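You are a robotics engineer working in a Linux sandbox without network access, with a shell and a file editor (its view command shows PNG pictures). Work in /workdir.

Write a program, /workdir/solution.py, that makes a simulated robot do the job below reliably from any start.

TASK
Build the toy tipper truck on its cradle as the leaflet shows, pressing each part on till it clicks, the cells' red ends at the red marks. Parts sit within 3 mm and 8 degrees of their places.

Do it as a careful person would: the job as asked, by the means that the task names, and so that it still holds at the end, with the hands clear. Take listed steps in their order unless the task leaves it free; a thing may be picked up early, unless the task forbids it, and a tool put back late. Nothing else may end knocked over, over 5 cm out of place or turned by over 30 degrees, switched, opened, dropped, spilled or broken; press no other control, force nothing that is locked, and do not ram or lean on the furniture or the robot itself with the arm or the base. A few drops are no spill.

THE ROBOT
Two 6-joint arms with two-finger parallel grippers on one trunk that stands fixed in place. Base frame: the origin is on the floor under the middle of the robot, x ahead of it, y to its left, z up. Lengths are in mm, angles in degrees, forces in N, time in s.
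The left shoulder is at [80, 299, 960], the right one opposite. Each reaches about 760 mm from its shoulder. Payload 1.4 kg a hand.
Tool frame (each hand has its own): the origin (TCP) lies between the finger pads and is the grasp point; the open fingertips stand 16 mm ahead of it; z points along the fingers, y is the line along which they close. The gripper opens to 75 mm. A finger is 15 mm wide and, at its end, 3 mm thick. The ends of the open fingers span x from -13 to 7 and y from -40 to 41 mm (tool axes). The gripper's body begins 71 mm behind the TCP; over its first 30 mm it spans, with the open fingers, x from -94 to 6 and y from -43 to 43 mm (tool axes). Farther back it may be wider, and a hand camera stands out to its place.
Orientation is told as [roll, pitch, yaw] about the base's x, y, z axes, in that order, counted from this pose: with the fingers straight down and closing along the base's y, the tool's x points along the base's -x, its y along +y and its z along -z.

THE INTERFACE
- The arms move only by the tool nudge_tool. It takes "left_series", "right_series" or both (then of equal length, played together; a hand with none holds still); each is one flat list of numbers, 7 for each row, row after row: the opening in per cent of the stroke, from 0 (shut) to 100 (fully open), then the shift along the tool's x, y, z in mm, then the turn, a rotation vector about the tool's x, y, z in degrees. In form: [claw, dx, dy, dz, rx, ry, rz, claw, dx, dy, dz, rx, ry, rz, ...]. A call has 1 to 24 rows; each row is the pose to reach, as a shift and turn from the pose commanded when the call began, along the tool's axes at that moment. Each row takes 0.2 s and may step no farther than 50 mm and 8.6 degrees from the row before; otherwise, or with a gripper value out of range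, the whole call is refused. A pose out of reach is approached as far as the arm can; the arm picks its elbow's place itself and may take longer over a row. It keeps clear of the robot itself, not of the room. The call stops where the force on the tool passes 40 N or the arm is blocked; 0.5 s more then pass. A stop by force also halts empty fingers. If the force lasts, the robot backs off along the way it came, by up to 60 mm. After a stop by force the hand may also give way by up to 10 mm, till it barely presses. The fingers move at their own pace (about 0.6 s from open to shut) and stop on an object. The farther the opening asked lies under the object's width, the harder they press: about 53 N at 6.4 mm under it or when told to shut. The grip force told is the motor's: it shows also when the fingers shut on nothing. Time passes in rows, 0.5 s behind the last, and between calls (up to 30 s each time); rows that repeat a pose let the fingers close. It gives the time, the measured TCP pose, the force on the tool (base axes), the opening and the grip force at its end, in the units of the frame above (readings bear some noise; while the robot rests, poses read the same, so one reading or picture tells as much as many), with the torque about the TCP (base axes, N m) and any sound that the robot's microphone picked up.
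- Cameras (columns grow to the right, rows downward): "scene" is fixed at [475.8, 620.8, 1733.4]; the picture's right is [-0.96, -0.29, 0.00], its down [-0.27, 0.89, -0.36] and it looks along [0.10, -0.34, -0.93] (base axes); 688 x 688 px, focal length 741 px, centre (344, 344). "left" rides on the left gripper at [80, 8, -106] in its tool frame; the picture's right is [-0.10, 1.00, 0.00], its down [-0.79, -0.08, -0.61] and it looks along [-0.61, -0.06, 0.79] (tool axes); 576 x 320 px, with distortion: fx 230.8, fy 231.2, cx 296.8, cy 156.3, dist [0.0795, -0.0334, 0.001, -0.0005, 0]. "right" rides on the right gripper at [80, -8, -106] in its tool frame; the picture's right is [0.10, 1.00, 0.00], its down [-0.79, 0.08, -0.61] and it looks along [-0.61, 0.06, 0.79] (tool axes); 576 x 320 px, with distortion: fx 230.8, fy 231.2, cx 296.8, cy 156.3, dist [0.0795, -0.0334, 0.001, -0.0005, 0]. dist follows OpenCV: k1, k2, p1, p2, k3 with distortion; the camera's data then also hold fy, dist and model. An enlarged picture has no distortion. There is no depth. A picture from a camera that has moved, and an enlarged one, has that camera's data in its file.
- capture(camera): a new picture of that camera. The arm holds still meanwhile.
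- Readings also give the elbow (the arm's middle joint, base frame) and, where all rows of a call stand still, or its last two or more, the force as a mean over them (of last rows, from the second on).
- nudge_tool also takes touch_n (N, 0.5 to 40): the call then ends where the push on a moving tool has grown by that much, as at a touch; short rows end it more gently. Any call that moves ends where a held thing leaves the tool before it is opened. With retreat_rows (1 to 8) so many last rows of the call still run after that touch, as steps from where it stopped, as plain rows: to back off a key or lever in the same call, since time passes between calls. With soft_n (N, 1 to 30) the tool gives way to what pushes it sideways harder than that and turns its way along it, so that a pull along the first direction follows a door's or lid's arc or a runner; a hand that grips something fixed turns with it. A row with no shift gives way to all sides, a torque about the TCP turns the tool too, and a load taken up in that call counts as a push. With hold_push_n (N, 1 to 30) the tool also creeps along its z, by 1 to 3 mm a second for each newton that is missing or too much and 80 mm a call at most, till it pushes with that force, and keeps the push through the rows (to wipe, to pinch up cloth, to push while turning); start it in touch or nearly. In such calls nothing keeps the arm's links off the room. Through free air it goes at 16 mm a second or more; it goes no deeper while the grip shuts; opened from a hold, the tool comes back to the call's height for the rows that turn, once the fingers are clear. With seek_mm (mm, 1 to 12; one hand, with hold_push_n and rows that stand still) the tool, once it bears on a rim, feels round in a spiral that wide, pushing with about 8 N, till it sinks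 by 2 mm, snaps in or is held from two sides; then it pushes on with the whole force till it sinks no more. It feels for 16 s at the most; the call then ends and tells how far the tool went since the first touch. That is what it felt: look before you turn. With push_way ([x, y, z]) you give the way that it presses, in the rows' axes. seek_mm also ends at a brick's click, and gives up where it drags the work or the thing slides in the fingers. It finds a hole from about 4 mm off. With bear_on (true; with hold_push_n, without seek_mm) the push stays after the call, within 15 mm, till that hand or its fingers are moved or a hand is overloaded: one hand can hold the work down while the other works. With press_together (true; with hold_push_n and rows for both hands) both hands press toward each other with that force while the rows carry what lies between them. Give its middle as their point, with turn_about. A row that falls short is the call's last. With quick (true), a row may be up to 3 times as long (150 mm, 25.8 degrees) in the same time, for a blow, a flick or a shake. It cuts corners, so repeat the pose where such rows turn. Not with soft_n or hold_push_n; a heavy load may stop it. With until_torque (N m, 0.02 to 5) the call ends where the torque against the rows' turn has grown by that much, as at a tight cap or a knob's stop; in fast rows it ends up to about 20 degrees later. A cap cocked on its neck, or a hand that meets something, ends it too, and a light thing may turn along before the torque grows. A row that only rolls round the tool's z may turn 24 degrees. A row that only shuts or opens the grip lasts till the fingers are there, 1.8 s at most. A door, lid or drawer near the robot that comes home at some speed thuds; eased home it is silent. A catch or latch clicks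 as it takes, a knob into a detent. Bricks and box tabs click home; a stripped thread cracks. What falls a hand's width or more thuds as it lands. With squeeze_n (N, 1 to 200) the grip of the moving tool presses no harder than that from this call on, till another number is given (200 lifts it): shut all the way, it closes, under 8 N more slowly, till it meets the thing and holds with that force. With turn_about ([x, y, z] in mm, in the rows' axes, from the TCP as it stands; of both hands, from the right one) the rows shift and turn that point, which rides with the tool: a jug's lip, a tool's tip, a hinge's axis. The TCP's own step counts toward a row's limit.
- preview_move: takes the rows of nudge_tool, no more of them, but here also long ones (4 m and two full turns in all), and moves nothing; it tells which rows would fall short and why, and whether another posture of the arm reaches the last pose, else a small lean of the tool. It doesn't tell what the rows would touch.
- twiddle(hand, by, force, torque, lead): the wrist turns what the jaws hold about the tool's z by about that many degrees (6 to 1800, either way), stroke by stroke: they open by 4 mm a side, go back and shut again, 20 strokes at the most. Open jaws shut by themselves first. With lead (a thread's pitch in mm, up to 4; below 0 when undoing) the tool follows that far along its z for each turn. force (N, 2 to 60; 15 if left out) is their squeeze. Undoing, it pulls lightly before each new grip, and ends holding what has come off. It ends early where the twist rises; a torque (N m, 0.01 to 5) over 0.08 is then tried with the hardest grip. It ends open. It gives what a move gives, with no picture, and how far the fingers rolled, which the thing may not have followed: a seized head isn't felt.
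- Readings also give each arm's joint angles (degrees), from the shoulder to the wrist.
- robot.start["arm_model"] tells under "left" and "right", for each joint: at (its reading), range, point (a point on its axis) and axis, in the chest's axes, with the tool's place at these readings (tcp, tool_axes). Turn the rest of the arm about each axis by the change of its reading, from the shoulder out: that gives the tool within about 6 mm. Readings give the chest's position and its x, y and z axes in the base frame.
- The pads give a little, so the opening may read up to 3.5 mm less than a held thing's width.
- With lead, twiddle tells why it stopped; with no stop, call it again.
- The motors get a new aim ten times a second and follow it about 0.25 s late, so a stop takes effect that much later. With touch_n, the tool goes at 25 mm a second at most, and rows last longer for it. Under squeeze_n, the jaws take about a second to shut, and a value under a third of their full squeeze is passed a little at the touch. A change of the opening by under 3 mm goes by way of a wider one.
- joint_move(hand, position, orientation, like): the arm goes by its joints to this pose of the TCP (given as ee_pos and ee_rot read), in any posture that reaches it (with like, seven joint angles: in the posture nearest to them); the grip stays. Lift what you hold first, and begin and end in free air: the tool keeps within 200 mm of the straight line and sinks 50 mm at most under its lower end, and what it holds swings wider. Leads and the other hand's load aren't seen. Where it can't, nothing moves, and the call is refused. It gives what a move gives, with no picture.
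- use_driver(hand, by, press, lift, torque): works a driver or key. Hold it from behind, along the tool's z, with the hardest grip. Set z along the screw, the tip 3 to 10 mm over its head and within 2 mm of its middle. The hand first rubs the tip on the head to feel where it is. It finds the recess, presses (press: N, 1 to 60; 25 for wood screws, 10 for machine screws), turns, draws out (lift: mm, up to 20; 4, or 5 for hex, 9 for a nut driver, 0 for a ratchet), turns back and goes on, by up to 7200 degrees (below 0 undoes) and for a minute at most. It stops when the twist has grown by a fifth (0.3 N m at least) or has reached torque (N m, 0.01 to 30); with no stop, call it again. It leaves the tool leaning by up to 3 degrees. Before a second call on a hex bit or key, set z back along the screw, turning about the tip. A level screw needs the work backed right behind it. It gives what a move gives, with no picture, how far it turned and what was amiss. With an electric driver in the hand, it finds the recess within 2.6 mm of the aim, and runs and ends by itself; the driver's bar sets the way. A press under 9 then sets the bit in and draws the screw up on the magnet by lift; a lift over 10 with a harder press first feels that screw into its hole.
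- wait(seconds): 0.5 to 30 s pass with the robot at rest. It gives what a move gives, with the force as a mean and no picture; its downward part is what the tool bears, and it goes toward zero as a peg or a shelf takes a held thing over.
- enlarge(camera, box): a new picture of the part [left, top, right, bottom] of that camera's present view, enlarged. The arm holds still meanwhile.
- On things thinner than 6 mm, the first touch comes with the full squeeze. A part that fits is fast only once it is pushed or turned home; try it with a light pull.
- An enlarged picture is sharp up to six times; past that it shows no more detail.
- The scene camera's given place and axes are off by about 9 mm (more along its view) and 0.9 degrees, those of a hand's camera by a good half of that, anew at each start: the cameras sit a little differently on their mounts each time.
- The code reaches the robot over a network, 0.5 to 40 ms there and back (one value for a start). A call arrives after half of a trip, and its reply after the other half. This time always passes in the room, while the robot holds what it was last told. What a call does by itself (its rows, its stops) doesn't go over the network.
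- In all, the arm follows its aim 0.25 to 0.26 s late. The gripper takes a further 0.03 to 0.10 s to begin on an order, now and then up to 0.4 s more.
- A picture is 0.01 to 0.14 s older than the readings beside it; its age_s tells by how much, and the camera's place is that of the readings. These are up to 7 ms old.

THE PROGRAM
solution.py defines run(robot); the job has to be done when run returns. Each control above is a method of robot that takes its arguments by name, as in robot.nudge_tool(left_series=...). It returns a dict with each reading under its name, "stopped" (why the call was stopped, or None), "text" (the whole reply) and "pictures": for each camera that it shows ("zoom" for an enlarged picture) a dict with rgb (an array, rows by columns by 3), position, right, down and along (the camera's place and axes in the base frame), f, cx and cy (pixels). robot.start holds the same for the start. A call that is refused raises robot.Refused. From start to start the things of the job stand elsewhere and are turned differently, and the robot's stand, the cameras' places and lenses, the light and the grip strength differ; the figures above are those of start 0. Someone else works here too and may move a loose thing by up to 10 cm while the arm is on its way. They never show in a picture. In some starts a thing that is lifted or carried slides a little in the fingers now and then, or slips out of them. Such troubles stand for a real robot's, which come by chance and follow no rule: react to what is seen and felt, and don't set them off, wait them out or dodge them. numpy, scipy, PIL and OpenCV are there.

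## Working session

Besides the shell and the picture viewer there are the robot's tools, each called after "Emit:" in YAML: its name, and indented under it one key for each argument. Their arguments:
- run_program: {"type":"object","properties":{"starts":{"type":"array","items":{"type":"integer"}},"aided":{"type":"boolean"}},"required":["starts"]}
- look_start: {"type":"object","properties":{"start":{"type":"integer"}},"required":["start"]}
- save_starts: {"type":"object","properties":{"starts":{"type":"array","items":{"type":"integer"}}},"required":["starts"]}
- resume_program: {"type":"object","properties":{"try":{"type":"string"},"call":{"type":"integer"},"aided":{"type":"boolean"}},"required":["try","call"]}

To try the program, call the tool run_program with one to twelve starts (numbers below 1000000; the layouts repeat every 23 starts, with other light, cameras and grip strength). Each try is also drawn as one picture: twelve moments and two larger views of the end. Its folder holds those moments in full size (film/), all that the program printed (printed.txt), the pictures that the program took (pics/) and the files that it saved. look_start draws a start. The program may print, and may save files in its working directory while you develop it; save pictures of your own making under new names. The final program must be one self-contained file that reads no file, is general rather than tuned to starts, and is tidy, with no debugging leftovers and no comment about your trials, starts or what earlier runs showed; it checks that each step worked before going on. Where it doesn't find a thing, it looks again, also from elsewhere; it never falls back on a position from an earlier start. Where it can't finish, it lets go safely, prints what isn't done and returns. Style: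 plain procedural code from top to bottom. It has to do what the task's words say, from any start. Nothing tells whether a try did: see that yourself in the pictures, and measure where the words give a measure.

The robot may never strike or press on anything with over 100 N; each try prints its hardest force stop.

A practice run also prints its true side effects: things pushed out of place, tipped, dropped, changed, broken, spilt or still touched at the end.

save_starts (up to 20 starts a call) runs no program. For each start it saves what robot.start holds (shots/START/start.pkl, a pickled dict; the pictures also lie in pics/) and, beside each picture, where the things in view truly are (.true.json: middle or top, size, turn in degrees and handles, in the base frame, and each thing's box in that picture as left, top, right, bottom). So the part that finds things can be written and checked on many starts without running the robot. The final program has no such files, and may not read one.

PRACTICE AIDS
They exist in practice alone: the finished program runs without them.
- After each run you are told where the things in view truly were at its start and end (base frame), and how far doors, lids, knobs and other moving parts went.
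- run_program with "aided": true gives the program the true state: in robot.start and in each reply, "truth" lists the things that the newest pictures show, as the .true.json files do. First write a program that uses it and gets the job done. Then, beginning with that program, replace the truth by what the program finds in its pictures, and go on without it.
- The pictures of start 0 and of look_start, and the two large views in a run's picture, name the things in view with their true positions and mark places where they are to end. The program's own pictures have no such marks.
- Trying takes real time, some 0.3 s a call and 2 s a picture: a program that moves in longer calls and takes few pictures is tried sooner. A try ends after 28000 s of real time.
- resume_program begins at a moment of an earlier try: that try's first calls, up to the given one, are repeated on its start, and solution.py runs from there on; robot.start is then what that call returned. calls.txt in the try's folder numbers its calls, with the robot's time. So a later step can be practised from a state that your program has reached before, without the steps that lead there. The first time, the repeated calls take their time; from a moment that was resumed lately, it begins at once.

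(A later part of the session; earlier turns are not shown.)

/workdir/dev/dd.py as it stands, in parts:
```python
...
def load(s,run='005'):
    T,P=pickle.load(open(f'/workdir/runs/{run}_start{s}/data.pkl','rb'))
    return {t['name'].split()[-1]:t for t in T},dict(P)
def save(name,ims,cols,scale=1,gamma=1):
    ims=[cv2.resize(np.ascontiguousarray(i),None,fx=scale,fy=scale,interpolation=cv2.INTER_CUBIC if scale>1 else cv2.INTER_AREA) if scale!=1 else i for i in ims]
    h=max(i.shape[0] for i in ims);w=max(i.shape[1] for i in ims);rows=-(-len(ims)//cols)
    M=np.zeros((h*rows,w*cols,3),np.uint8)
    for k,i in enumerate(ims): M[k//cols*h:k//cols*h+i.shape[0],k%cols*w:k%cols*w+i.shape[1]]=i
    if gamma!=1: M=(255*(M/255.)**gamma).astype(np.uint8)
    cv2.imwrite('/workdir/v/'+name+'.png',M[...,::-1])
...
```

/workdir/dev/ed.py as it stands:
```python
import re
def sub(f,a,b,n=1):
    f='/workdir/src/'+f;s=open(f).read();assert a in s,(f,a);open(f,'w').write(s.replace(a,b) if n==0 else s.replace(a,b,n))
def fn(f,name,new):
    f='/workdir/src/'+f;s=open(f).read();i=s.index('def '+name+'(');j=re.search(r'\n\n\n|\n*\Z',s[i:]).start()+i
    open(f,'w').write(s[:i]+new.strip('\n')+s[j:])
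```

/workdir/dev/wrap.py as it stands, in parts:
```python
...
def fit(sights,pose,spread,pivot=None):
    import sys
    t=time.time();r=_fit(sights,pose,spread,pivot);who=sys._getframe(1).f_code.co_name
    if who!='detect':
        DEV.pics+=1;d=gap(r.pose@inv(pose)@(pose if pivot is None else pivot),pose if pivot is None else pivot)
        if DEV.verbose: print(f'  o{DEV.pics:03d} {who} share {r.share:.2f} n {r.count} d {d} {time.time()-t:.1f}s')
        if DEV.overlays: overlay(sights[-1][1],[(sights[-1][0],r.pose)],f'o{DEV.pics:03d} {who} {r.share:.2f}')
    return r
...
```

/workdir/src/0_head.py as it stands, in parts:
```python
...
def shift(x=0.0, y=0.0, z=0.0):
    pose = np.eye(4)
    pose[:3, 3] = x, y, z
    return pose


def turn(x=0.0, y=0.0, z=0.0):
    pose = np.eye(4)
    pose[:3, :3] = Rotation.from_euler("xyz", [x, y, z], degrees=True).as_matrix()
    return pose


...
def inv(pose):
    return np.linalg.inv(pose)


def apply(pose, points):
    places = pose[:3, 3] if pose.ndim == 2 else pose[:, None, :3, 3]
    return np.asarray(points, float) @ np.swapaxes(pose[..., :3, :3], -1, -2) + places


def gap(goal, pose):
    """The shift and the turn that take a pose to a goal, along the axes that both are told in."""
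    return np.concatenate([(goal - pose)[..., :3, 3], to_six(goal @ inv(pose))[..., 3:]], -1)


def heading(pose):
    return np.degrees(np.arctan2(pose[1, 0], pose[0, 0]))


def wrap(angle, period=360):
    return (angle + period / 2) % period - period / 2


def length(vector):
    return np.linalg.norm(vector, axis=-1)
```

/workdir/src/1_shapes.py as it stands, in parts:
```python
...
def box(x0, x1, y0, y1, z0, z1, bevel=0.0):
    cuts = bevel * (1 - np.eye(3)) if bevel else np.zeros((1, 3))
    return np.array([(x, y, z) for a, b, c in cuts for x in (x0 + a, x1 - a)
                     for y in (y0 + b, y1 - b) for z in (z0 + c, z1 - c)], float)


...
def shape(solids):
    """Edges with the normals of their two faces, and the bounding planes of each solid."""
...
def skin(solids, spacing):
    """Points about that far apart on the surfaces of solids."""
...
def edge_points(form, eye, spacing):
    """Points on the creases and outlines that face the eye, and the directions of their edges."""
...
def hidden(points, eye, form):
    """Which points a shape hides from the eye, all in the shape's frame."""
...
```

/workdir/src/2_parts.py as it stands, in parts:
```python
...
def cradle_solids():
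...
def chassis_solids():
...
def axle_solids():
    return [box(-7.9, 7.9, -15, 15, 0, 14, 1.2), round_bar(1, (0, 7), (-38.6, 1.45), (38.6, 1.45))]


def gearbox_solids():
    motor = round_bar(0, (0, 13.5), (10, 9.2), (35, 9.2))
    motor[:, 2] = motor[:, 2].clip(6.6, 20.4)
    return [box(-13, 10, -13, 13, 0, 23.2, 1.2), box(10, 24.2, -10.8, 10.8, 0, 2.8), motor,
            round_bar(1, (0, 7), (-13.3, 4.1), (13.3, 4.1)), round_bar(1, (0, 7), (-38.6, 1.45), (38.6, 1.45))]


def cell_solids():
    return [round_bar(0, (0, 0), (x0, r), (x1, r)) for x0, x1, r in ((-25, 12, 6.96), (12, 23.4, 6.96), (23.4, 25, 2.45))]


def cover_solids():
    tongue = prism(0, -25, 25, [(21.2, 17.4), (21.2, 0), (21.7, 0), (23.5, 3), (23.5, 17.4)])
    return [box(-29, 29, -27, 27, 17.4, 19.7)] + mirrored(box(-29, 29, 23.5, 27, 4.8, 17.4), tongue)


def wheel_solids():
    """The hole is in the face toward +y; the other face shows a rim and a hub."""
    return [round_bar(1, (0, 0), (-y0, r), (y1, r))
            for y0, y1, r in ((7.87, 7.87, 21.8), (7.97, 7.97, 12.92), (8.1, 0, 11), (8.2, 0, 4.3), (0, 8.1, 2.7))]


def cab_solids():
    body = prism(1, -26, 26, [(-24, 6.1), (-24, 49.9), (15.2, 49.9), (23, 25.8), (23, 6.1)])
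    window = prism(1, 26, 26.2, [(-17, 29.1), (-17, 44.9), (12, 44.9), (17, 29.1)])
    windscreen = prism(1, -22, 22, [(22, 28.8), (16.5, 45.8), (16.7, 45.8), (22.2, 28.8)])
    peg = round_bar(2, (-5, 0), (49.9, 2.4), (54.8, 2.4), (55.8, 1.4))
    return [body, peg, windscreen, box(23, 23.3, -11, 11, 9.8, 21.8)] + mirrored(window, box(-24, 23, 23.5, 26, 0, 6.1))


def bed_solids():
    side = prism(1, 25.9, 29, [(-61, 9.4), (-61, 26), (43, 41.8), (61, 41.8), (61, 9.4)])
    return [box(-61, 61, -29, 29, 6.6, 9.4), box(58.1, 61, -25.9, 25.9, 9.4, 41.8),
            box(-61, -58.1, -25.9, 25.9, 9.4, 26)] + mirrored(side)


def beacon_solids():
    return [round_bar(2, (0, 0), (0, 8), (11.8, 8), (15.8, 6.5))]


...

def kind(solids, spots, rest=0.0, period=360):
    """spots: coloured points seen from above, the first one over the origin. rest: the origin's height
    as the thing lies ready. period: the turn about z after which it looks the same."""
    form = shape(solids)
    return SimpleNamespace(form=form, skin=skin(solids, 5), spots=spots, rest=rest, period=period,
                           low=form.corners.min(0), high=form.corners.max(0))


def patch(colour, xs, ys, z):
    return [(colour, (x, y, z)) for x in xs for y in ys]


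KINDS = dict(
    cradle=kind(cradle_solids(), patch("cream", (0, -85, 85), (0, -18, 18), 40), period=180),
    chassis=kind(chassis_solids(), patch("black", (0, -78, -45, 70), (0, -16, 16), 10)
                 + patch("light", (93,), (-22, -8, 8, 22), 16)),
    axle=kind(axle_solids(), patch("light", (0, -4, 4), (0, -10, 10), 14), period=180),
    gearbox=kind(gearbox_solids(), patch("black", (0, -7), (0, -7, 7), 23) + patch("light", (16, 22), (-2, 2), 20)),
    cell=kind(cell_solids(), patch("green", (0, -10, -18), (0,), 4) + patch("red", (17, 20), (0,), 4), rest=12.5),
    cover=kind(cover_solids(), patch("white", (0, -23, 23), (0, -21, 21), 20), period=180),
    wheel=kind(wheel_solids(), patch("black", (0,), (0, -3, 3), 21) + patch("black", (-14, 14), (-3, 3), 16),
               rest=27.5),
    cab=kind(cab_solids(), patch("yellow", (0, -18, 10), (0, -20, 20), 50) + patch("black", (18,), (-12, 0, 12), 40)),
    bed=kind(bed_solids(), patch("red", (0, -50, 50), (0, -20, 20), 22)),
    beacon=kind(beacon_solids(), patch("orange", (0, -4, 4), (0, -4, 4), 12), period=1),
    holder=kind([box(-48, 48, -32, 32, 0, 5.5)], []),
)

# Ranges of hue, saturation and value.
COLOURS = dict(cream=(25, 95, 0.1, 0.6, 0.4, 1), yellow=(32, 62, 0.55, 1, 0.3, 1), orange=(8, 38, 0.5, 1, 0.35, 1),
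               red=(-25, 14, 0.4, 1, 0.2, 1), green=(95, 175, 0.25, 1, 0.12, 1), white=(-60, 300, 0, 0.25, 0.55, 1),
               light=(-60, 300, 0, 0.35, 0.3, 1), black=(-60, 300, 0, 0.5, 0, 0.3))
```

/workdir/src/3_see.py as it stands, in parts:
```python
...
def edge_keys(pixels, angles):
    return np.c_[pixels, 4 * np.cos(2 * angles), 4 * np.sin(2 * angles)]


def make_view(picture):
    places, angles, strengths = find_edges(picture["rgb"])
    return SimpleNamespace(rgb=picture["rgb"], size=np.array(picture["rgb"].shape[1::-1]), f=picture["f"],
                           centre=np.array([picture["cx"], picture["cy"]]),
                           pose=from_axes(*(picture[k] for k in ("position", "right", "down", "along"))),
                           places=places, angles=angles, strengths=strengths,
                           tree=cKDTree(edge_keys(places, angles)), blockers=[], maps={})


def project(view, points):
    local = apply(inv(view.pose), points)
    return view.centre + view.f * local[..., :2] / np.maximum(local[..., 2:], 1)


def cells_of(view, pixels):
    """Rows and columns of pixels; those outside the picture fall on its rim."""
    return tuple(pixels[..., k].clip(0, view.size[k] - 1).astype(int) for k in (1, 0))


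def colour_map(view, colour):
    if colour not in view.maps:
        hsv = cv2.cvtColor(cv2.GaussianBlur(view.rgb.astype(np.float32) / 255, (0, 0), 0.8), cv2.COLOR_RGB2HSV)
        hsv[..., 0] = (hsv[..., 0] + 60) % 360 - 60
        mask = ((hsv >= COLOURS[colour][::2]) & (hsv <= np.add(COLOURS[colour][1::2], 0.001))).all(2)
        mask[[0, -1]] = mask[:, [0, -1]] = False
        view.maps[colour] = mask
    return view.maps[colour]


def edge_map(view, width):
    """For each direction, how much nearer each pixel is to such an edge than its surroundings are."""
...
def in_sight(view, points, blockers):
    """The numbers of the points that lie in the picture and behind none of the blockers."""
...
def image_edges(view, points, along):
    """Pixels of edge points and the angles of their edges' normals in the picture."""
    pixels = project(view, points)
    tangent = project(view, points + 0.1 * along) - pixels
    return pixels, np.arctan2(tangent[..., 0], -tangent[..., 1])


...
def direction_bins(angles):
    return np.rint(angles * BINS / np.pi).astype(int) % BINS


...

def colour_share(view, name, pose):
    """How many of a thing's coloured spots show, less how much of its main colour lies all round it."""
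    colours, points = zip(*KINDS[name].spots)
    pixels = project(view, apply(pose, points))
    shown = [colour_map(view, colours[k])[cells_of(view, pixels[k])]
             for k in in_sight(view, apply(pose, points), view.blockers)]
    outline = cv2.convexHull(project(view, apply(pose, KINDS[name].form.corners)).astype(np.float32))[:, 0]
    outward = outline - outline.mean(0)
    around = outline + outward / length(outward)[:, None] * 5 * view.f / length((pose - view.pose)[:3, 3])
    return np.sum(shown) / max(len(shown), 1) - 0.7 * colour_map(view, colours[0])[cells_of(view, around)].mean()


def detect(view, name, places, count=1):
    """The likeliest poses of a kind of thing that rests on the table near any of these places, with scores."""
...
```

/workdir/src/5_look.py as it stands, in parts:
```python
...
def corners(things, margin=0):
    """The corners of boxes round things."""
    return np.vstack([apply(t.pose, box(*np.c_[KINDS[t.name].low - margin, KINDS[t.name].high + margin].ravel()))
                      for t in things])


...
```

View /workdir/v/a.png

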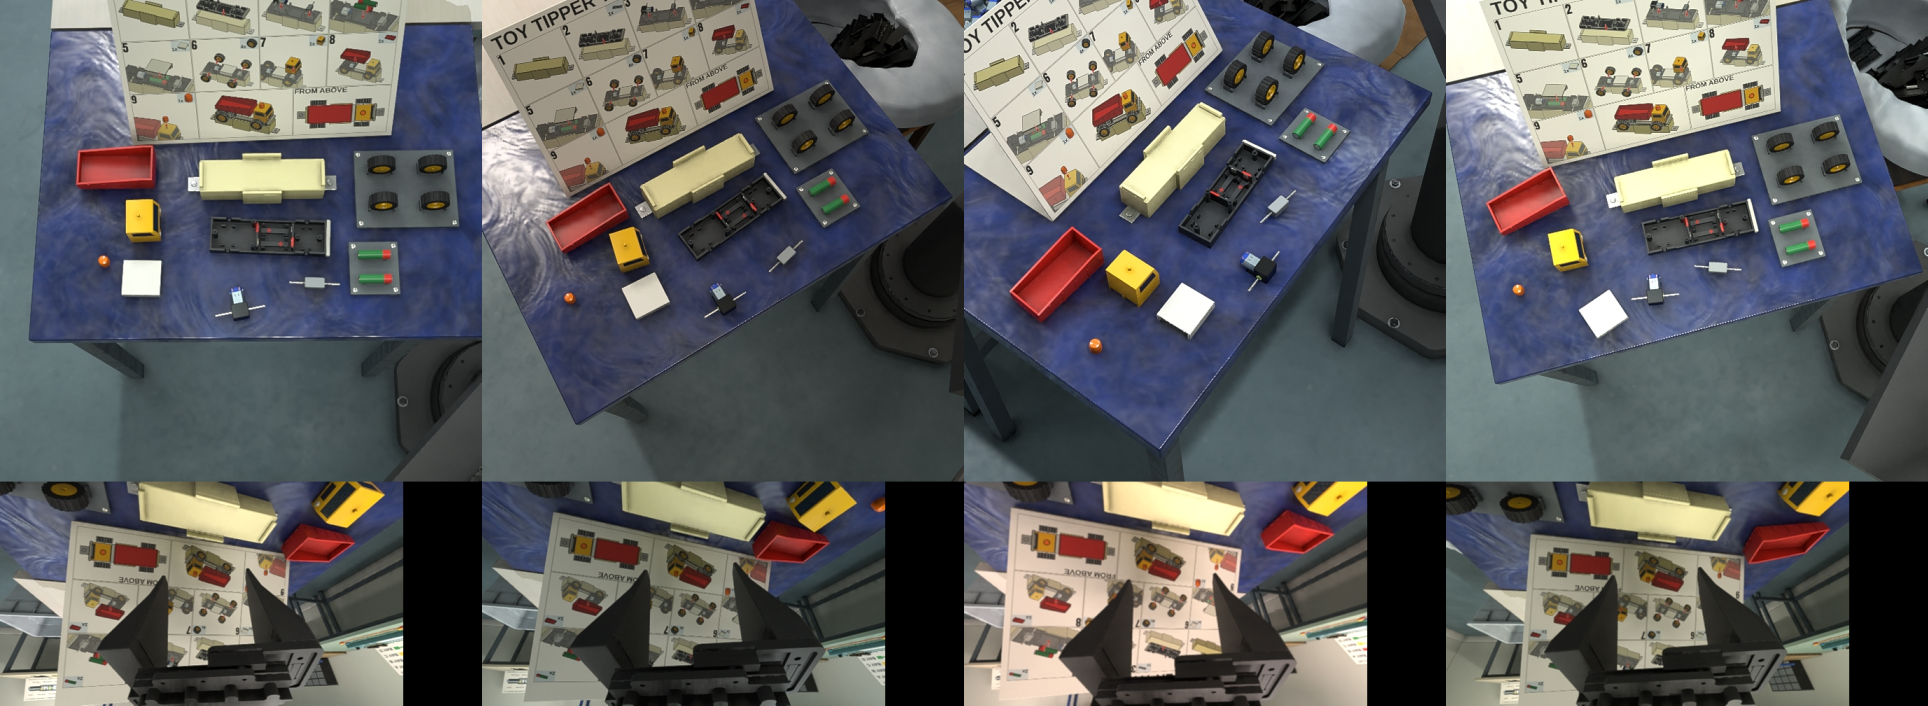

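```bash
cd /workdir && cat > dev/d2.py <<'E'
import os;os.environ['OMP_NUM_THREADS']='1'
import sys,pickle,json,time,glob
exec(''.join(open(f'/workdir/src/{n}.py').read() for n in('0_head','1_shapes','2_parts','3_see')))
np.set_printoptions(suppress=True,precision=1,linewidth=250)
WB=shift(601,175.8,748)@turn(z=-135)
for s in eval(sys.argv[1]):
    D=pickle.load(open(f'/workdir/runs/029_start{s}/data.pkl','rb'));T=D['truth']
    t=time.time();v=make_view(D['scene'])
    g=np.mgrid[150:900:5,-400:900:5,750:751].reshape(3,-1).T*1.;g=g[length(g[:,:2]-[60,300])<800]
    c=detect(v,'cradle',g);W=c[0][1]
    if abs(wrap(heading(W)+135))>90:W=W@turn(z=180)
    v=make_view(D['all']);ray=(v.pose-W)[:3,3];ray=W[:3,:3].T@ray/length(ray)
    sp=np.zeros((6,4));sp[0,0]=sp[1,1]=3;sp[5,2]=2;sp[:3,3]=25*ray
    r=fit([(KINDS['cradle'].form,v)],W,sp);W=r.pose
    o=f"{s} cr {c[0][0]:.2f}/{c[1][0] if len(c)>1 else 0:.2f} {r.share:.2f} {gap(W,WB)[[0,1,2,5]]} {time.time()-t:.0f}s"
    v.pose=inv(W)@v.pose;g=np.mgrid[-400:380:4,-260:90:4,0:1].reshape(3,-1).T*1.
    for n in list(KINDS)[1:-1]:
        k=dict(wheel=4,cell=2).get(n,1);r=detect(v,n,g,k);tr=[x for x in T if x['name'].endswith(n)]
        o+=f' |{n[:3]} '
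        for sc,pose in r[:k]:
            cen=apply(pose,(KINDS[n].low+KINDS[n].high)/2)
            e=min([(length((apply(inv(WB),x['centre'])-cen)[:2]),abs(wrap(x['yaw']+135-heading(pose),KINDS[n].period if n!='wheel' else 180))) for x in tr],default=(-1,0))
            o+=f"{sc:.2f}"+(f"!{e[0]:.0f},{e[1]:.0f}" if e[0]>5 or e[1]>5 or e[0]<0 else '')+' '
        o+=f"/{r[k][0]:.2f}" if len(r)>k else ''
    print(o,f'{time.time()-t:.0f}s',flush=True)
E
(python3 dev/d2.py "range(6)" > /tmp/o1 & python3 dev/d2.py "range(6,12)" > /tmp/o2; wait); cat /tmp/o1 /tmp/o2
```

```text
0 cr 1.46/0.84 0.47 [ 0.8 -2.7 -5.4  0.2] 5s |cha 1.31 /0.84 |axl 1.53 /0.98 |gea 1.43 /1.06 |cel 1.71 1.70  |cov 1.69 /1.40 |whe 1.59 1.58 1.50 1.49 /1.17 |cab 1.29 /0.97 |bed 1.48 /0.89 |bea 1.29  19s
1 cr 1.34/0.71 0.43 [24.9  6.3 13.9  0.9] 4s |cha 1.15 /0.92 |axl 1.48 /1.05 |gea 1.44 /1.07 |cel 1.64 1.59  |cov 1.71 /1.23 |whe 1.24 1.18!255,11 1.16 1.14 /1.09 |cab 1.38!6,180 /1.03 |bed 1.53 /0.69 |bea 1.21  24s
2 cr 1.45/0.97 0.48 [ -6.9 -12.  -11.    1.5] 4s |cha 1.07 /0.84 |axl 1.47 /0.78 |gea 1.18!175,11 /1.09 |cel 1.74 1.65  |cov 1.67 /1.22 |whe 1.41 1.39 1.32 1.29 /0.95 |cab 1.52 /1.02 |bed 1.49 /0.83 |bea 1.28  22s
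3 cr 1.46/0.99 0.48 [ 1.5 -3.9  0.9 -0.5] 4s |cha 0.98 /0.95 |axl 1.54 /0.90 |gea 1.43 /1.08 |cel 1.56 1.55  |cov 1.67 /1.15 |whe 1.47 1.16 1.15 1.09 /1.00 |cab 1.22 /0.86 |bed 1.37 /0.81 |bea 1.10  22s
4 cr 1.37/0.82 0.49 [-17.2  12.1  10.1  -0.4] 3s |cha 1.31 /0.72 |axl 1.52 /0.90 |gea 1.47 /1.15 |cel 1.70 1.68  |cov 1.74 /1.32 |whe 1.39 1.36 1.18 1.08!226,17 /1.04 |cab 1.44 /0.62 |bed 1.54 /0.67 |bea 1.15  18s
5 cr 1.41/0.89 0.47 [ 5.4  6.  -8.5  0.8] 5s |cha 0.77 /0.73 |axl 1.48 /1.07 |gea 1.36 /0.88 |cel 1.55 1.50  |cov 1.66 /0.88 |whe 1.10!383,79 1.07 1.04 1.03!220,12 /0.97 |cab 1.23 /1.14 |bed 1.51 /1.04 |bea 1.35  30s
6 cr 1.45/0.92 0.43 [  2.6 -12.3   6.8   1.2] 5s |cha 1.36 /0.77 |axl 1.26 /0.92 |gea 1.49 /1.11 |cel 1.64 1.58  |cov 1.67 /1.25 |whe 1.55 1.45 1.41 1.25 /1.14 |cab 1.32 /1.09 |bed 1.62 /0.79 |bea 1.42  22s
7 cr 1.47/0.75 0.55 [-16.3   0.5 -12.3  -0.2] 3s |cha 1.29 /0.83 |axl 1.49 /0.83 |gea 1.44 /1.21 |cel 1.74 1.70  |cov 1.78 /1.29 |whe 1.48 1.45 1.34 1.29 /1.21 |cab 1.52 /0.97 |bed 1.63 /0.89 |bea 1.26  19s
8 cr 1.34/0.73 0.54 [-13.  -13.1 -27.7  -1.6] 5s |cha 1.04!6,178 /0.87 |axl 1.17 /0.85 |gea 1.38 /1.17 |cel 1.59 1.52  |cov 1.77 /1.16 |whe 1.51 1.44 1.33 1.14 /1.12 |cab 1.27 /0.88 |bed 1.51 /0.67 |bea 1.28 /0.68 25s
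9 cr 1.37/0.91 0.49 [  4.    0.7 -21.9  -0.6] 4s |cha 1.20 /0.89 |axl 0.99 /0.85 |gea 1.10!394,14 /1.10 |cel 1.67 1.66  |cov 1.58!3,90 /1.34 |whe 1.65 1.65 1.52 1.44 /0.99 |cab 1.52 /1.07 |bed 1.56 /1.12 |bea 1.15  20s
10 cr 1.34/0.85 0.42 [ -7.   -7.1 -12.4  -1.1] 3s |cha 1.02 /0.87 |axl 1.44 /1.22 |gea 1.32 /0.97 |cel 1.59 1.35!6,4 /0.83 |cov 1.58 /1.16 |whe 1.29 1.22 1.03 0.93 /0.87 |cab 1.38 /1.12 |bed 1.32 /1.04 |bea 1.54 /0.85 22s
11 cr 1.44/0.99 0.48 [13.9 -3.7 -1.6  0.3] 4s |cha 0.81!210,88 /0.79 |axl 1.25 /0.85 |gea 1.43 /1.03 |cel 1.69 1.62  |cov 1.61 /0.87 |whe 1.30!553,89 1.21 1.13 1.04 /0.88 |cab 1.36 /1.04 |bed 1.52 /1.06 |bea 1.33  24s
```

```bash
cd /workdir && cat > /tmp/a.py <<'E'
import os;os.environ['OMP_NUM_THREADS']='1'
import sys;sys.path.insert(0,'/workdir/dev')
from dd import save
import pickle
exec(''.join(open(f'/workdir/src/{n}.py').read() for n in('0_head','1_shapes','2_parts','3_see')))
np.set_printoptions(suppress=True,precision=2,linewidth=250)
WB=shift(601,175.8,748)@turn(z=-135)
ims=[];out={}
for s in range(12):
    D=pickle.load(open(f'/workdir/runs/029_start{s}/data.pkl','rb'));T=D['truth']
    v=make_view(D['all']);r=fit([(KINDS['cradle'].form,v)],WB,(15,15,0,0,0,1));W=r.pose
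    ray=(v.pose-W)[:3,3];ray=W[:3,:3].T@ray/length(ray)
    sp=np.zeros((6,4));sp[0,0]=sp[1,1]=3;sp[5,2]=2;sp[:3,3]=25*ray
    W=fit([(KINDS['cradle'].form,v)],W,sp).pose;out[s]=W;v.pose=inv(W)@v.pose
    c=np.median(v.rgb[cells_of(v,project(v,[p for _,p in KINDS['cradle'].spots]))],0)
    def at(p): return v.rgb[cells_of(v,project(v,np.array(p,float)))].mean(0)
    rack=at([(228,-10,5.5),(225,-15,5.5),(230,0,5.5)]);tab=at([(0,-235,0),(140,-100,0),(-120,-130,0)])
    print(s,'cradle',c,'rack',rack/c,'table',tab/c,'tyre',at([(188,-41,49),(268,-41,49),(188,19,49)])/c,'hub',at([(188,-49.5,27.5+k) for k in(-8,-4,4)])/c)
    px=project(v,np.array([[228,-60,10.]]))[0].astype(int);im=np.pad(v.rgb,((120,120),(120,120),(0,0)))[px[1]:px[1]+240,px[0]:px[0]+240]
    ims.append((im*(np.array([220,215,160])/c)).clip(0,255).astype('u1'))
save('a',ims,6,1.3);pickle.dump(out,open('/tmp/W.pkl','wb'))
E
python3 /tmp/a.py
```

```text
0 cradle [255. 253. 205.] rack [0.38 0.41 0.55] table [0.33 0.38 0.64] tyre [0.24 0.25 0.32] hub [0.73 0.59 0.31]
1 cradle [204. 205. 158.] rack [0.34 0.38 0.51] table [0.34 0.39 0.69] tyre [0.21 0.22 0.3 ] hub [0.7  0.58 0.4 ]
2 cradle [239. 237. 180.] rack [0.35 0.38 0.51] table [0.36 0.4  0.67] tyre [0.22 0.23 0.29] hub [0.61 0.49 0.29]
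3 cradle [209. 206. 157.] rack [0.34 0.38 0.51] table [0.63 0.67 0.97] tyre [0.24 0.24 0.32] hub [0.45 0.36 0.15]
4 cradle [196. 201. 165.] rack [0.37 0.41 0.57] table [0.35 0.39 0.64] tyre [0.21 0.23 0.3 ] hub [0.59 0.48 0.3 ]
5 cradle [199. 187. 135.] rack [0.34 0.37 0.5 ] table [0.33 0.38 0.67] tyre [0.22 0.23 0.3 ] hub [0.59 0.48 0.28]
6 cradle [250. 245. 193.] rack [0.3  0.32 0.42] table [0.34 0.39 0.67] tyre [0.23 0.24 0.31] hub [0.68 0.56 0.31]
7 cradle [218. 221. 169.] rack [0.38 0.42 0.56] table [0.32 0.37 0.65] tyre [0.25 0.26 0.34] hub [0.66 0.54 0.24]
8 cradle [243. 230. 176.] rack [0.36 0.39 0.51] table [0.38 0.42 0.7 ] tyre [0.25 0.25 0.32] hub [0.51 0.39 0.12]
9 cradle [255. 255. 203.] rack [0.39 0.42 0.52] table [0.34 0.38 0.62] tyre [0.24 0.24 0.29] hub [0.89 0.77 0.53]
10 cradle [196. 186. 142.] rack [0.22 0.24 0.32] table [0.32 0.37 0.66] tyre [0.16 0.17 0.23] hub [0.66 0.54 0.29]
11 cradle [194. 190. 143.] rack [0.35 0.38 0.51] table [0.31 0.36 0.65] tyre [0.23 0.24 0.31] hub [0.58 0.47 0.27]
```

View /workdir/v/a.png

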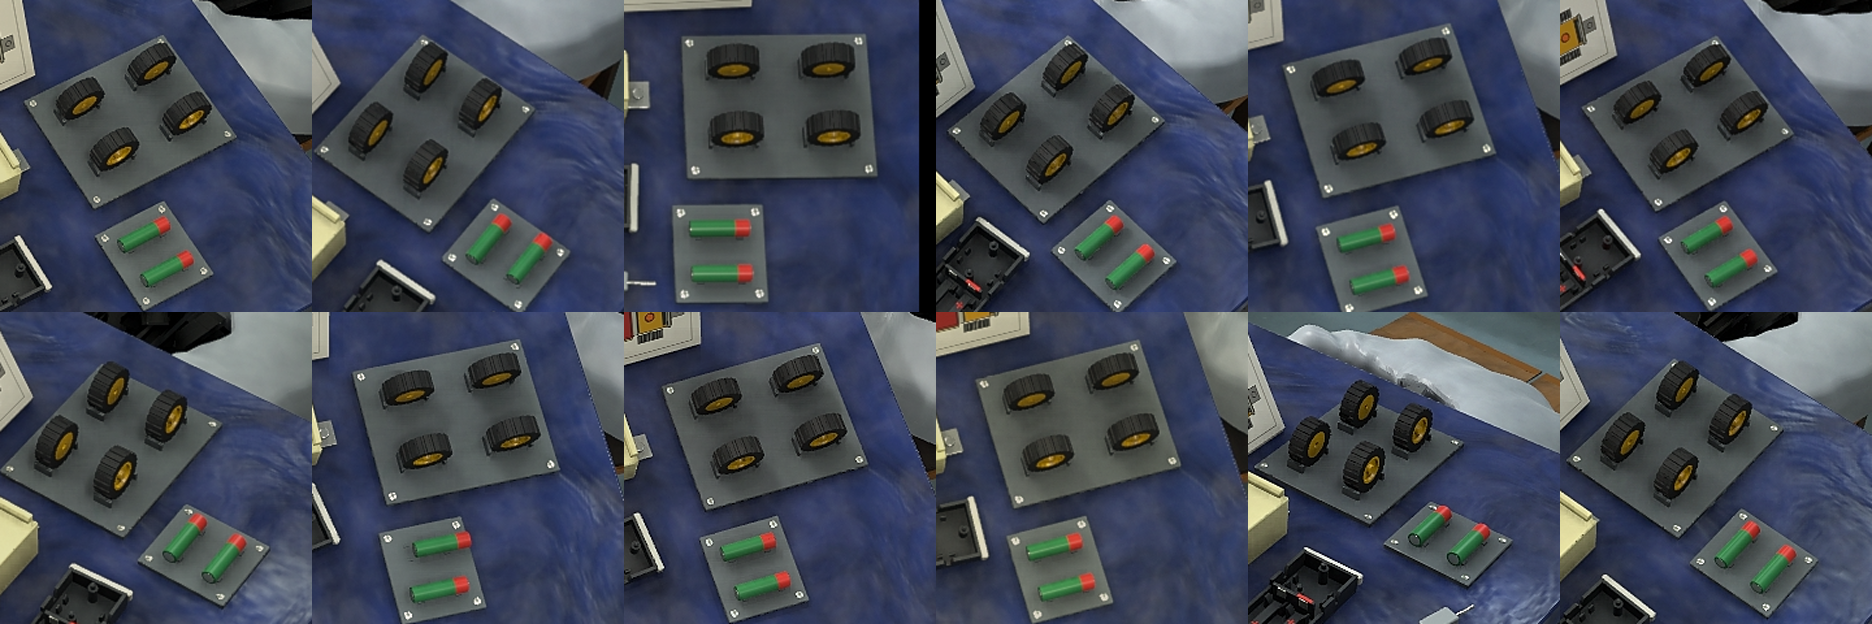

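```bash
cd /workdir && python3 - <<'E'
import sys
sys.path.insert(0,'/workdir/dev')
from ed import *
s=open('src/2_parts.py').read()
i=s.index('def kind(')
s=s[:i]+'''def kind(solids, spots, rest=0.0, period=360):
    """spots: coloured points, the first one over the origin. rest: the origin's height as the thing
    lies ready. period: the turn about z after which it looks the same."""
    form = shape(solids)
    return SimpleNamespace(form=form, skin=skin(solids, 5), spots=spots, rest=rest, period=period,
                           low=form.corners.min(0), high=form.corners.max(0))


def patch(colour, xs, ys, *zs):
    return [(colour, (x, y, z)) for x in xs for y in ys for z in zs]


KINDS = dict(
    cradle=kind(cradle_solids(), patch("cream", (0, -85, 85), (0, -18, 18), 40), period=180),
    chassis=kind(chassis_solids(), patch("black", (0, -78, -45, 70), (0, -16, 16), 10)
                 + patch("light", (93,), (-22, -8, 8, 22), 16)),
    axle=kind(axle_solids(), patch("light", (0, -4, 4), (0, -10, 10), 14), period=180),
    gearbox=kind(gearbox_solids(), patch("black", (0, -7), (0, -7, 7), 23) + patch("light", (16, 22), (-2, 2), 20)),
    cell=kind(cell_solids(), patch("green", (0, -10, -18), (0,), 4) + patch("red", (17, 20), (0,), 4), rest=12.5),
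    cover=kind(cover_solids(), patch("white", (0, -23, 23), (0, -21, 21), 20), period=180),
    wheel=kind(wheel_solids(), patch("black", (0,), (0, -3, 3), 21) + patch("black", (-14, 14), (-3, 3), 16)
               + patch("yellow", (-6, 6), (-8, 8), -3, 3), rest=27.5),
    cab=kind(cab_solids(), patch("yellow", (0, -18, 10), (0, -20, 20), 50) + patch("black", (20,), (-12, 0, 12), 38)
             + patch("yellow", (-24,), (-12, 0, 12), 38)),
    bed=kind(bed_solids(), patch("red", (0, -50, 50), (0, -20, 20), 22)),
    beacon=kind(beacon_solids(), patch("orange", (0, -4, 4), (0, -4, 4), 12), period=1),
    holder=kind([box(-48, 48, -32, 32, 0, 5.5)], []),
)
PARTS = ["chassis", "axle", "gearbox"] + 2 * ["cell"] + ["cover"] + 4 * ["wheel"] + ["cab", "bed", "beacon"]

# Ranges of hue, saturation and value, in pictures that are balanced to give the cradle its own colour.
CRADLE_COLOUR = np.array([220, 215, 160])
COLOURS = dict(cream=(25, 95, 0.1, 0.6, 0.4, 1), yellow=(32, 62, 0.45, 1, 0.25, 1), orange=(8, 38, 0.5, 1, 0.35, 1),
               red=(-25, 14, 0.4, 1, 0.2, 1), green=(95, 175, 0.25, 1, 0.12, 1), white=(-60, 300, 0, 0.25, 0.55, 1),
               light=(-60, 300, 0, 0.35, 0.36, 1), black=(-60, 300, 0, 0.4, 0, 0.27))
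'''
open('src/2_parts.py','w').write(s)
sub('3_see.py','def make_view(picture):','def make_view(picture, balance=1):')
sub('3_see.py','tree=cKDTree(edge_keys(places, angles)), blockers=[], maps={})','tree=cKDTree(edge_keys(places, angles)), balance=balance, blockers=[], maps={})')
sub('3_see.py','''        hsv = cv2.cvtColor(cv2.GaussianBlur(view.rgb.astype(np.float32) / 255, (0, 0), 0.8), cv2.COLOR_RGB2HSV)
''','''        balanced = (view.rgb / 255 * view.balance).clip(0, 1).astype(np.float32)
        hsv = cv2.cvtColor(cv2.GaussianBlur(balanced, (0, 0), 0.8), cv2.COLOR_RGB2HSV)
''')
fn('3_see.py','colour_share','''def facing_spots(view, name, pose):
    """The colours and places (in its frame) of those spots of a thing that it doesn't hide from the view."""
    colours, spots = (np.array(column) for column in zip(*KINDS[name].spots))
    eye = apply(inv(pose), view.pose[:3, 3])
    facing = ~hidden(spots + 6 * eye / length(eye), eye, KINDS[name].form)
    return colours[facing], spots[facing]


def colour_share(view, name, pose):
    """How many of a thing's coloured spots show, less how much of its main colour lies all round it."""
    colours, spots = facing_spots(view, name, pose)
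    pixels = project(view, apply(pose, spots))
    shown = [colour_map(view, colours[k])[cells_of(view, pixels[k])]
             for k in in_sight(view, apply(pose, spots), view.blockers)]
    outline = cv2.convexHull(project(view, apply(pose, KINDS[name].form.corners)).astype(np.float32))[:, 0]
    outward = outline - outline.mean(0)
    around = outline + outward / length(outward)[:, None] * 5 * view.f / length((pose - view.pose)[:3, 3])
    main_colour = colour_map(view, KINDS[name].spots[0][0])
    return np.sum(shown) / max(len(shown), 1) - 0.7 * main_colour[cells_of(view, around)].mean()
''')
fn('3_see.py','detect','''def detect(view, name, places, count):
    """The likeliest poses of a kind of thing that lies upright near any of these places, with their scores."""
    thing = KINDS[name]
    places = places[colour_map(view, thing.spots[0][0])[cells_of(view, project(view, places + thing.spots[0][1]))]]
    if not len(places):
        return []
    above = np.array([0.01, 0.01, 2000.0])
    points, along = edge_points(thing.form, above, 0.0005)
    some = np.random.default_rng(0).permutation(np.flatnonzero(~hidden(points, above, thing.form)))[:90]
    rated = []
    for angle in np.arange(0, thing.period, 7.5):
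        turned = turn(z=angle)
        shown = np.mean([colour_map(view, colour)[cells_of(view, project(view, places + apply(turned, spot)))]
                         for colour, spot in zip(*facing_spots(view, name, shift(*places.mean(0)) @ turned))], 0)
        likely = shown > 0.62
        pixels, angles = image_edges(view, places[likely, None] + apply(turned, points[some]), apply(turned, along[some]))
        score = edge_map(view, 2)[(direction_bins(angles), *cells_of(view, pixels))].mean(1) + 0.7 * shown[likely]
        rated.append(np.c_[score, places[likely], np.full(len(score), angle)])
    rated, results = np.vstack(rated), []
    while len(rated) and len(results) < 5 + 2 * count:
        best = rated[rated[:, 0].argmax()]
        rated = rated[(length(rated[:, 1:3] - best[1:3]) > 14) | (abs(wrap(rated[:, 4] - best[4], thing.period)) > 50)]
        result = fit([(thing.form, view)], shift(*best[1:4]) @ turn(z=best[4]), (3, 3, 0, 0, 0, 5 * (thing.period > 1)))
        results.append((result.share + colour_share(view, name, result.pose), result.pose))
    return best_apart(results)[:count]


def best_apart(results):
    """Scored poses from the best down, without those that lie at the place of a better one."""
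    chosen = []
    for score, pose in sorted(results, key=lambda result: -result[0]):
        if all(length((pose - other)[:2, 3]) > 13 for _, other in chosen):
            chosen.append((score, pose))
    return chosen
''')
s=open('dev/d2.py').read()
s=s.replace("c=detect(v,'cradle',g)","c=detect(v,'cradle',g,2)")
s=s.replace("g=np.mgrid[-400:380:4,-260:90:4,0:1].reshape(3,-1).T*1.","g=np.mgrid[-400:380:4,-260:90:4,0:1].reshape(3,-1).T*1.;v.balance=CRADLE_COLOUR/np.median(v.rgb[cells_of(v,project(v,[p for _,p in KINDS['cradle'].spots]))],0)")
s=s.replace("for n in list(KINDS)[1:-1]:","for n in ('cell','bed','cab','cover','beacon','axle','chassis','wheel','gearbox'):")
s=s.replace("r=detect(v,n,g,k);","r=detect(v,n,g+[0,0,KINDS[n].rest],k+1);")
s=s.replace("            cen=","            K=KINDS[n];l=apply(inv(pose),g)[:,:2];g=g[((l<K.low[:2]-4)|(l>K.high[:2]+4)).any(1)]\n            cen=")
open('dev/d2.py','w').write(s)
E
(python3 dev/d2.py "range(6)" > /tmp/o1 & python3 dev/d2.py "range(6,12)" > /tmp/o2; wait); cat /tmp/o1 /tmp/o2
```

```text
0 cr 1.46/0.94 0.47 [ 0.8 -2.7 -5.4  0.2] 5s |cel 1.71 1.70  |bed 1.48 /1.15 |cab 1.46 /1.17 |cov 1.69 /1.01 |bea 1.29  |axl 1.56 /0.90 |cha 1.31 /0.78 |whe 1.53 1.52 1.45 1.43 /0.95 |gea 1.43 /1.10 18s
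1 cr 1.34/0.71 0.43 [24.9  6.3 13.9  0.9] 3s |cel 1.64 1.59  |bed 1.53 /0.99 |cab 1.45 /1.15 |cov 1.71 /0.97 |bea 1.21  |axl 1.48 /1.01 |cha 1.41 /0.85 |whe 1.39 1.35 1.26 1.21 /0.96 |gea 1.44 /1.17 17s
2 cr 1.45/0.99 0.48 [ -6.9 -12.  -11.    1.5] 3s |cel 1.74 1.65  |bed 1.49 /1.19 |cab 1.27 /1.10 |cov 1.67 /0.98 |bea 1.28  |axl 1.55 /0.93 |cha 1.19 /0.78 |whe 1.45 1.41 1.39 1.38 /1.11 |gea 1.03!145,174 /1.02 17s
3 cr 1.46/0.99 0.48 [ 1.5 -3.9  0.9 -0.5] 3s |cel 1.56 1.55  |bed 1.48 /1.15 |cab 1.47 /0.94 |cov 1.67 /1.14 |bea 1.10  |axl 1.54 /1.06 |cha 1.36 /0.78 |whe 1.47 1.40 1.38 1.36 /0.85 |gea 1.45 /1.14 23s
4 cr 1.37/0.82 0.49 [-17.2  12.1  10.1  -0.4] 4s |cel 1.70 1.68  |bed 1.54 /1.01 |cab 1.28 /1.13 |cov 1.74 /1.06 |bea 1.26  |axl 1.22 /0.96 |cha 1.37 /0.79 |whe 1.45 1.39 1.30 1.20 /0.87 |gea 1.11!180,7 /1.08 21s
5 cr 1.41/0.89 0.47 [ 5.4  6.  -8.5  0.8] 5s |cel 1.55 1.50  |bed 1.51 /1.04 |cab 1.48 /1.16 |cov 1.66 /0.82 |bea 1.13  |axl 1.51 /1.07 |cha 1.34 /0.76 |whe 1.41 1.41 1.37 1.36 /0.91 |gea 1.41 /1.11 23s
6 cr 1.45/0.92 0.43 [  2.6 -12.3   6.8   1.2] 5s |cel 1.64 1.58  |bed 1.62 /1.08 |cab 1.57 /1.11 |cov 1.67 /1.25 |bea 1.42  |axl 1.26 /0.96 |cha 1.42 /0.81 |whe 1.47 1.45 1.34 1.21 /0.96 |gea 1.49 /1.09 21s
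7 cr 1.47/0.79 0.55 [-16.3   0.5 -12.3  -0.2] 2s |cel 1.74 1.70  |bed 1.63 /0.75 |cab 1.26 /0.97 |cov 1.78 /1.07 |bea 1.26  |axl 1.23 /0.96 |cha 1.29 /0.76 |whe 1.48 1.48 1.45 1.44 /0.96 |gea 1.24 /1.19 16s
8 cr 1.34/0.73 0.54 [-13.  -13.1 -27.7  -1.6] 4s |cel 1.59 1.52  |bed 1.51 /0.76 |cab 1.52 /1.05 |cov 1.77 /1.32 |bea 1.28  |axl 1.55 /1.05 |cha 1.15 /0.94 |whe 1.51 1.48 1.33 1.28 /0.94 |gea 1.41 /1.16 18s
9 cr 1.37/0.91 0.49 [  4.    0.7 -21.9  -0.6] 4s |cel 1.67 1.66  |bed 1.56 /1.23 |cab 1.27 /1.07 |cov 1.58!3,90 /1.09 |bea 1.15  |axl 0.90 /0.83 |cha 1.20 /0.86 |whe 1.65 1.58 1.43 1.37 /0.92 |gea 1.13!188,65 /1.13 21s
10 cr 1.34/0.85 0.42 [ -7.   -7.1 -12.4  -1.1] 4s |cel 1.59 1.35!6,4 /0.83 |bed 1.44 /1.08 |cab 1.63 /1.12 |cov 1.58 /1.15 |bea 1.54 /0.88 |axl 1.50 /1.08 |cha 1.43 /0.87 |whe 1.46 1.38 1.34 1.32 /1.04 |gea 1.49 /1.08 21s
11 cr 1.44/0.99 0.48 [13.9 -3.7 -1.6  0.3] 4s |cel 1.69 1.62  |bed 1.52 /1.09 |cab 1.41 /1.21 |cov 1.61 /0.99 |bea 1.33  |axl 1.37 /0.91 |cha 1.32 /0.76 |whe 1.42 1.33 1.31 1.25 /0.86 |gea 1.45 /1.08 22s
```

```bash
cd /workdir && cat > /tmp/a.py <<'E'
import os;os.environ['OMP_NUM_THREADS']='1'
import sys;sys.path.insert(0,'/workdir/dev')
from dd import save
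import pickle
exec(''.join(open(f'/workdir/src/{n}.py').read() for n in('0_head','1_shapes','2_parts','3_see')))
np.set_printoptions(suppress=True,precision=2,linewidth=250)
WB=shift(601,175.8,748)@turn(z=-135);WW=pickle.load(open('/tmp/W.pkl','rb'))
ims=[[],[]]
for s in range(12):
    D=pickle.load(open(f'/workdir/runs/029_start{s}/data.pkl','rb'));T=D['truth']
    v=make_view(D['all']);v.pose=inv(WW[s])@v.pose
    b=CRADLE_COLOUR/np.median(v.rgb[cells_of(v,project(v,[p for _,p in KINDS['cradle'].spots]))],0)
    hsv=cv2.cvtColor((v.rgb/255*b).clip(0,1).astype('f4'),cv2.COLOR_RGB2HSV);o=str(s)
    for i,n in enumerate(('gearbox','axle')):
        t=[x for x in T if x['name'].endswith(n)][0];K=KINDS[n]
        p=shift(*apply(inv(WB),t['centre']))@turn(z=t['yaw']+135)@shift(*-(K.low+K.high)/2)
        p=fit([(K.form,v)],p,(2,2,0,0,0,1)).pose
        for c in sorted({c for c,_ in K.spots}): o+=f' {n} {c} '+str(np.median(hsv[cells_of(v,project(v,apply(p,[q for k,q in K.spots if k==c])))],0))
        px=project(v,p[None,:3,3])[0].astype(int);im=np.pad(v.rgb,((50,50),(50,50),(0,0)))[px[1]:px[1]+100,px[0]:px[0]+100]
        ims[i].append((im*b).clip(0,255).astype('u1'))
    print(o)
save('a',ims[0]+ims[1],12,1.5)
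E
python3 /tmp/a.py
```

```text
0 gearbox black [107.15   0.06   0.16] gearbox light [163.66   0.09   0.71] axle light [97.3   0.06  0.67]
1 gearbox black [161.49   0.05   0.16] gearbox light [188.77   0.12   0.74] axle light [174.47   0.05   0.66]
2 gearbox black [161.3    0.06   0.31] gearbox light [179.43   0.11   0.74] axle light [140.64   0.05   0.64]
3 gearbox black [147.07   0.07   0.17] gearbox light [191.98   0.14   0.76] axle light [173.61   0.06   0.69]
4 gearbox black [165.86   0.07   0.27] gearbox light [180.94   0.1    0.88] axle light [162.89   0.04   0.66]
5 gearbox black [141.1    0.04   0.16] gearbox light [193.57   0.14   0.81] axle light [175.87   0.05   0.67]
6 gearbox black [129.4    0.07   0.15] gearbox light [170.48   0.12   0.67] axle light [122.25   0.05   0.68]
7 gearbox black [167.29   0.06   0.27] gearbox light [183.24   0.08   0.89] axle light [154.11   0.05   0.68]
8 gearbox black [156.81   0.03   0.23] gearbox light [178.84   0.1    0.83] axle light [133.22   0.04   0.67]
9 gearbox black [113.57   0.07   0.34] gearbox light [68.19  0.07  0.84] axle light [78.73  0.09  0.71]
10 gearbox black [193.     0.1    0.19] gearbox light [196.81   0.18   0.73] axle light [180.75   0.06   0.68]
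11 gearbox black [108.97   0.06   0.15] gearbox light [183.87   0.12   0.65] axle light [151.45   0.05   0.67]
```

View /workdir/v/a.png

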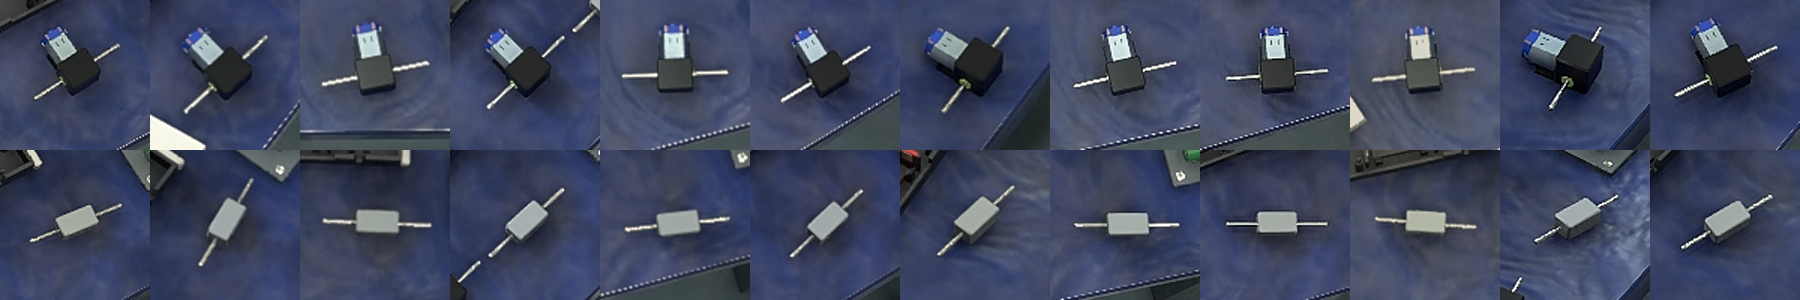

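```bash
cd /workdir && python3 - <<'E'
import sys
sys.path.insert(0,'/workdir/dev')
from ed import *
sub('2_parts.py','patch("black", (0, -78, -45, 70)','patch("dark", (0, -78, -45, 70)')
sub('2_parts.py','patch("black", (0, -7), (0, -7, 7), 23)','patch("dark", (0, -7), (0, -7, 7), 23)')
sub('2_parts.py','patch("black", (20,), (-12, 0, 12), 38)','patch("dark", (20,), (-12, 0, 12), 38)')
sub('2_parts.py','light=(-60, 300, 0, 0.35, 0.36, 1), black=(-60, 300, 0, 0.4, 0, 0.27))','light=(-60, 300, 0, 0.3, 0.48, 1), dark=(-60, 300, 0, 0.3, 0, 0.45), black=(-60, 300, 0, 0.4, 0, 0.28))')
s=open('dev/d2.py').read()
s=s.replace("K=KINDS[n];l=","K=KINDS[n];v.blockers.append((K.form,pose));l=").replace("K.low[:2]-4","K.low[:2]-6").replace("K.high[:2]+4","K.high[:2]+6")
s=s.replace("v.pose=inv(W)@v.pose;","v.pose=inv(W)@v.pose;v.blockers=[(KINDS['cradle'].form,np.eye(4))];")
open('dev/d2.py','w').write(s)
E
(python3 dev/d2.py "range(6)" > /tmp/o1 & python3 dev/d2.py "range(6,12)" > /tmp/o2; wait); cat /tmp/o1 /tmp/o2
```

```text
0 cr 1.46/0.94 0.47 [ 0.8 -2.7 -5.4  0.2] 4s |cel 1.71 1.70  |bed 1.48 /1.15 |cab 1.46 /1.10 |cov 1.69 /0.96 |bea 1.29  |axl 1.56 /0.89 |cha 1.31 /0.76 |whe 1.45 1.43 1.43 1.36 /0.95 |gea 1.43 /1.14 25s
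1 cr 1.34/0.71 0.43 [24.9  6.3 13.9  0.9] 4s |cel 1.64 1.59  |bed 1.53 /0.99 |cab 1.45 /1.15 |cov 1.71 /0.97 |bea 1.21  |axl 1.48 /1.06 |cha 1.41 /0.84 |whe 1.33 1.32 1.21 1.20 /1.08 |gea 1.44 /1.11 25s
2 cr 1.45/0.99 0.48 [ -6.9 -12.  -11.    1.5] 4s |cel 1.74 1.65  |bed 1.49 /1.19 |cab 1.27 /1.02 |cov 1.67 /0.98 |bea 1.28  |axl 1.55 /1.22 |cha 1.37 /0.79 |whe 1.41 1.41 1.39 1.38 /0.91 |gea 1.10 /1.09 25s
3 cr 1.46/0.99 0.48 [ 1.5 -3.9  0.9 -0.5] 4s |cel 1.56 1.55  |bed 1.48 /1.15 |cab 1.47 /1.11 |cov 1.67 /1.05 |bea 1.10  |axl 1.54 /0.98 |cha 1.43 /1.05 |whe 1.47 1.34 1.29 1.27 /0.85 |gea 1.45 /1.21 27s
4 cr 1.37/0.82 0.49 [-17.2  12.1  10.1  -0.4] 4s |cel 1.70 1.68  |bed 1.54 /1.01 |cab 1.26!7,180 /0.68 |cov 1.74 /1.01 |bea 1.26  |axl 1.52 /0.89 |cha 1.44 /0.89 |whe 1.42 1.36 1.24 1.17 /0.87 |gea 1.45 /0.94 27s
5 cr 1.41/0.89 0.47 [ 5.4  6.  -8.5  0.8] 4s |cel 1.55 1.50  |bed 1.51 /1.04 |cab 1.48 /1.16 |cov 1.66 /0.88 |bea 1.13  |axl 1.51 /1.12 |cha 1.41 /0.72 |whe 1.41 1.33 1.29 1.26 /0.91 |gea 1.36 /1.19 25s
6 cr 1.45/0.92 0.43 [  2.6 -12.3   6.8   1.2] 4s |cel 1.64 1.58  |bed 1.62 /1.08 |cab 1.57 /1.11 |cov 1.67 /1.25 |bea 1.42  |axl 1.58 /1.15 |cha 1.42 /0.87 |whe 1.45 1.34 1.34 1.15 /0.96 |gea 1.49 /1.08 24s
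7 cr 1.47/0.79 0.55 [-16.3   0.5 -12.3  -0.2] 3s |cel 1.74 1.70  |bed 1.63 /0.75 |cab 1.26 /0.97 |cov 1.78 /1.07 |bea 1.26  |axl 1.52 /0.88 |cha 1.42 /0.86 |whe 1.48 1.45 1.39 1.37 /1.14 |gea 1.11 /1.07 24s
8 cr 1.34/0.73 0.54 [-13.  -13.1 -27.7  -1.6] 4s |cel 1.59 1.52  |bed 1.51 /0.76 |cab 1.36!7,179 /1.05 |cov 1.77 /1.32 |bea 1.28  |axl 1.55 /0.90 |cha 1.28 /0.92 |whe 1.51 1.44 1.33 1.21 /0.94 |gea 1.27 /1.03 27s
9 cr 1.37/0.91 0.49 [  4.    0.7 -21.9  -0.6] 4s |cel 1.67 1.66  |bed 1.56 /1.23 |cab 1.27 /1.07 |cov 1.58!3,90 /1.43 |bea 1.15  |axl 1.52 /1.04 |cha 1.27 /1.00 |whe 1.56 1.49 1.39 1.37 /1.04 |gea 0.83!195,80 /0.77 26s
10 cr 1.34/0.85 0.42 [ -7.   -7.1 -12.4  -1.1] 4s |cel 1.59 1.35!6,4 /0.83 |bed 1.44 /1.08 |cab 1.63 /1.02 |cov 1.58 /1.15 |bea 1.54 /0.88 |axl 1.61 /1.10 |cha 1.43 /0.90 |whe 1.38 1.31 1.30 1.29 /1.04 |gea 1.49 /1.14 27s
11 cr 1.44/0.99 0.48 [13.9 -3.7 -1.6  0.3] 4s |cel 1.69 1.62  |bed 1.52 /1.09 |cab 1.48 /0.96 |cov 1.61 /0.99 |bea 1.33  |axl 1.56 /0.87 |cha 1.38 /0.94 |whe 1.42 1.29 1.25 1.21 /0.85 |gea 1.45 /1.12 25s
```

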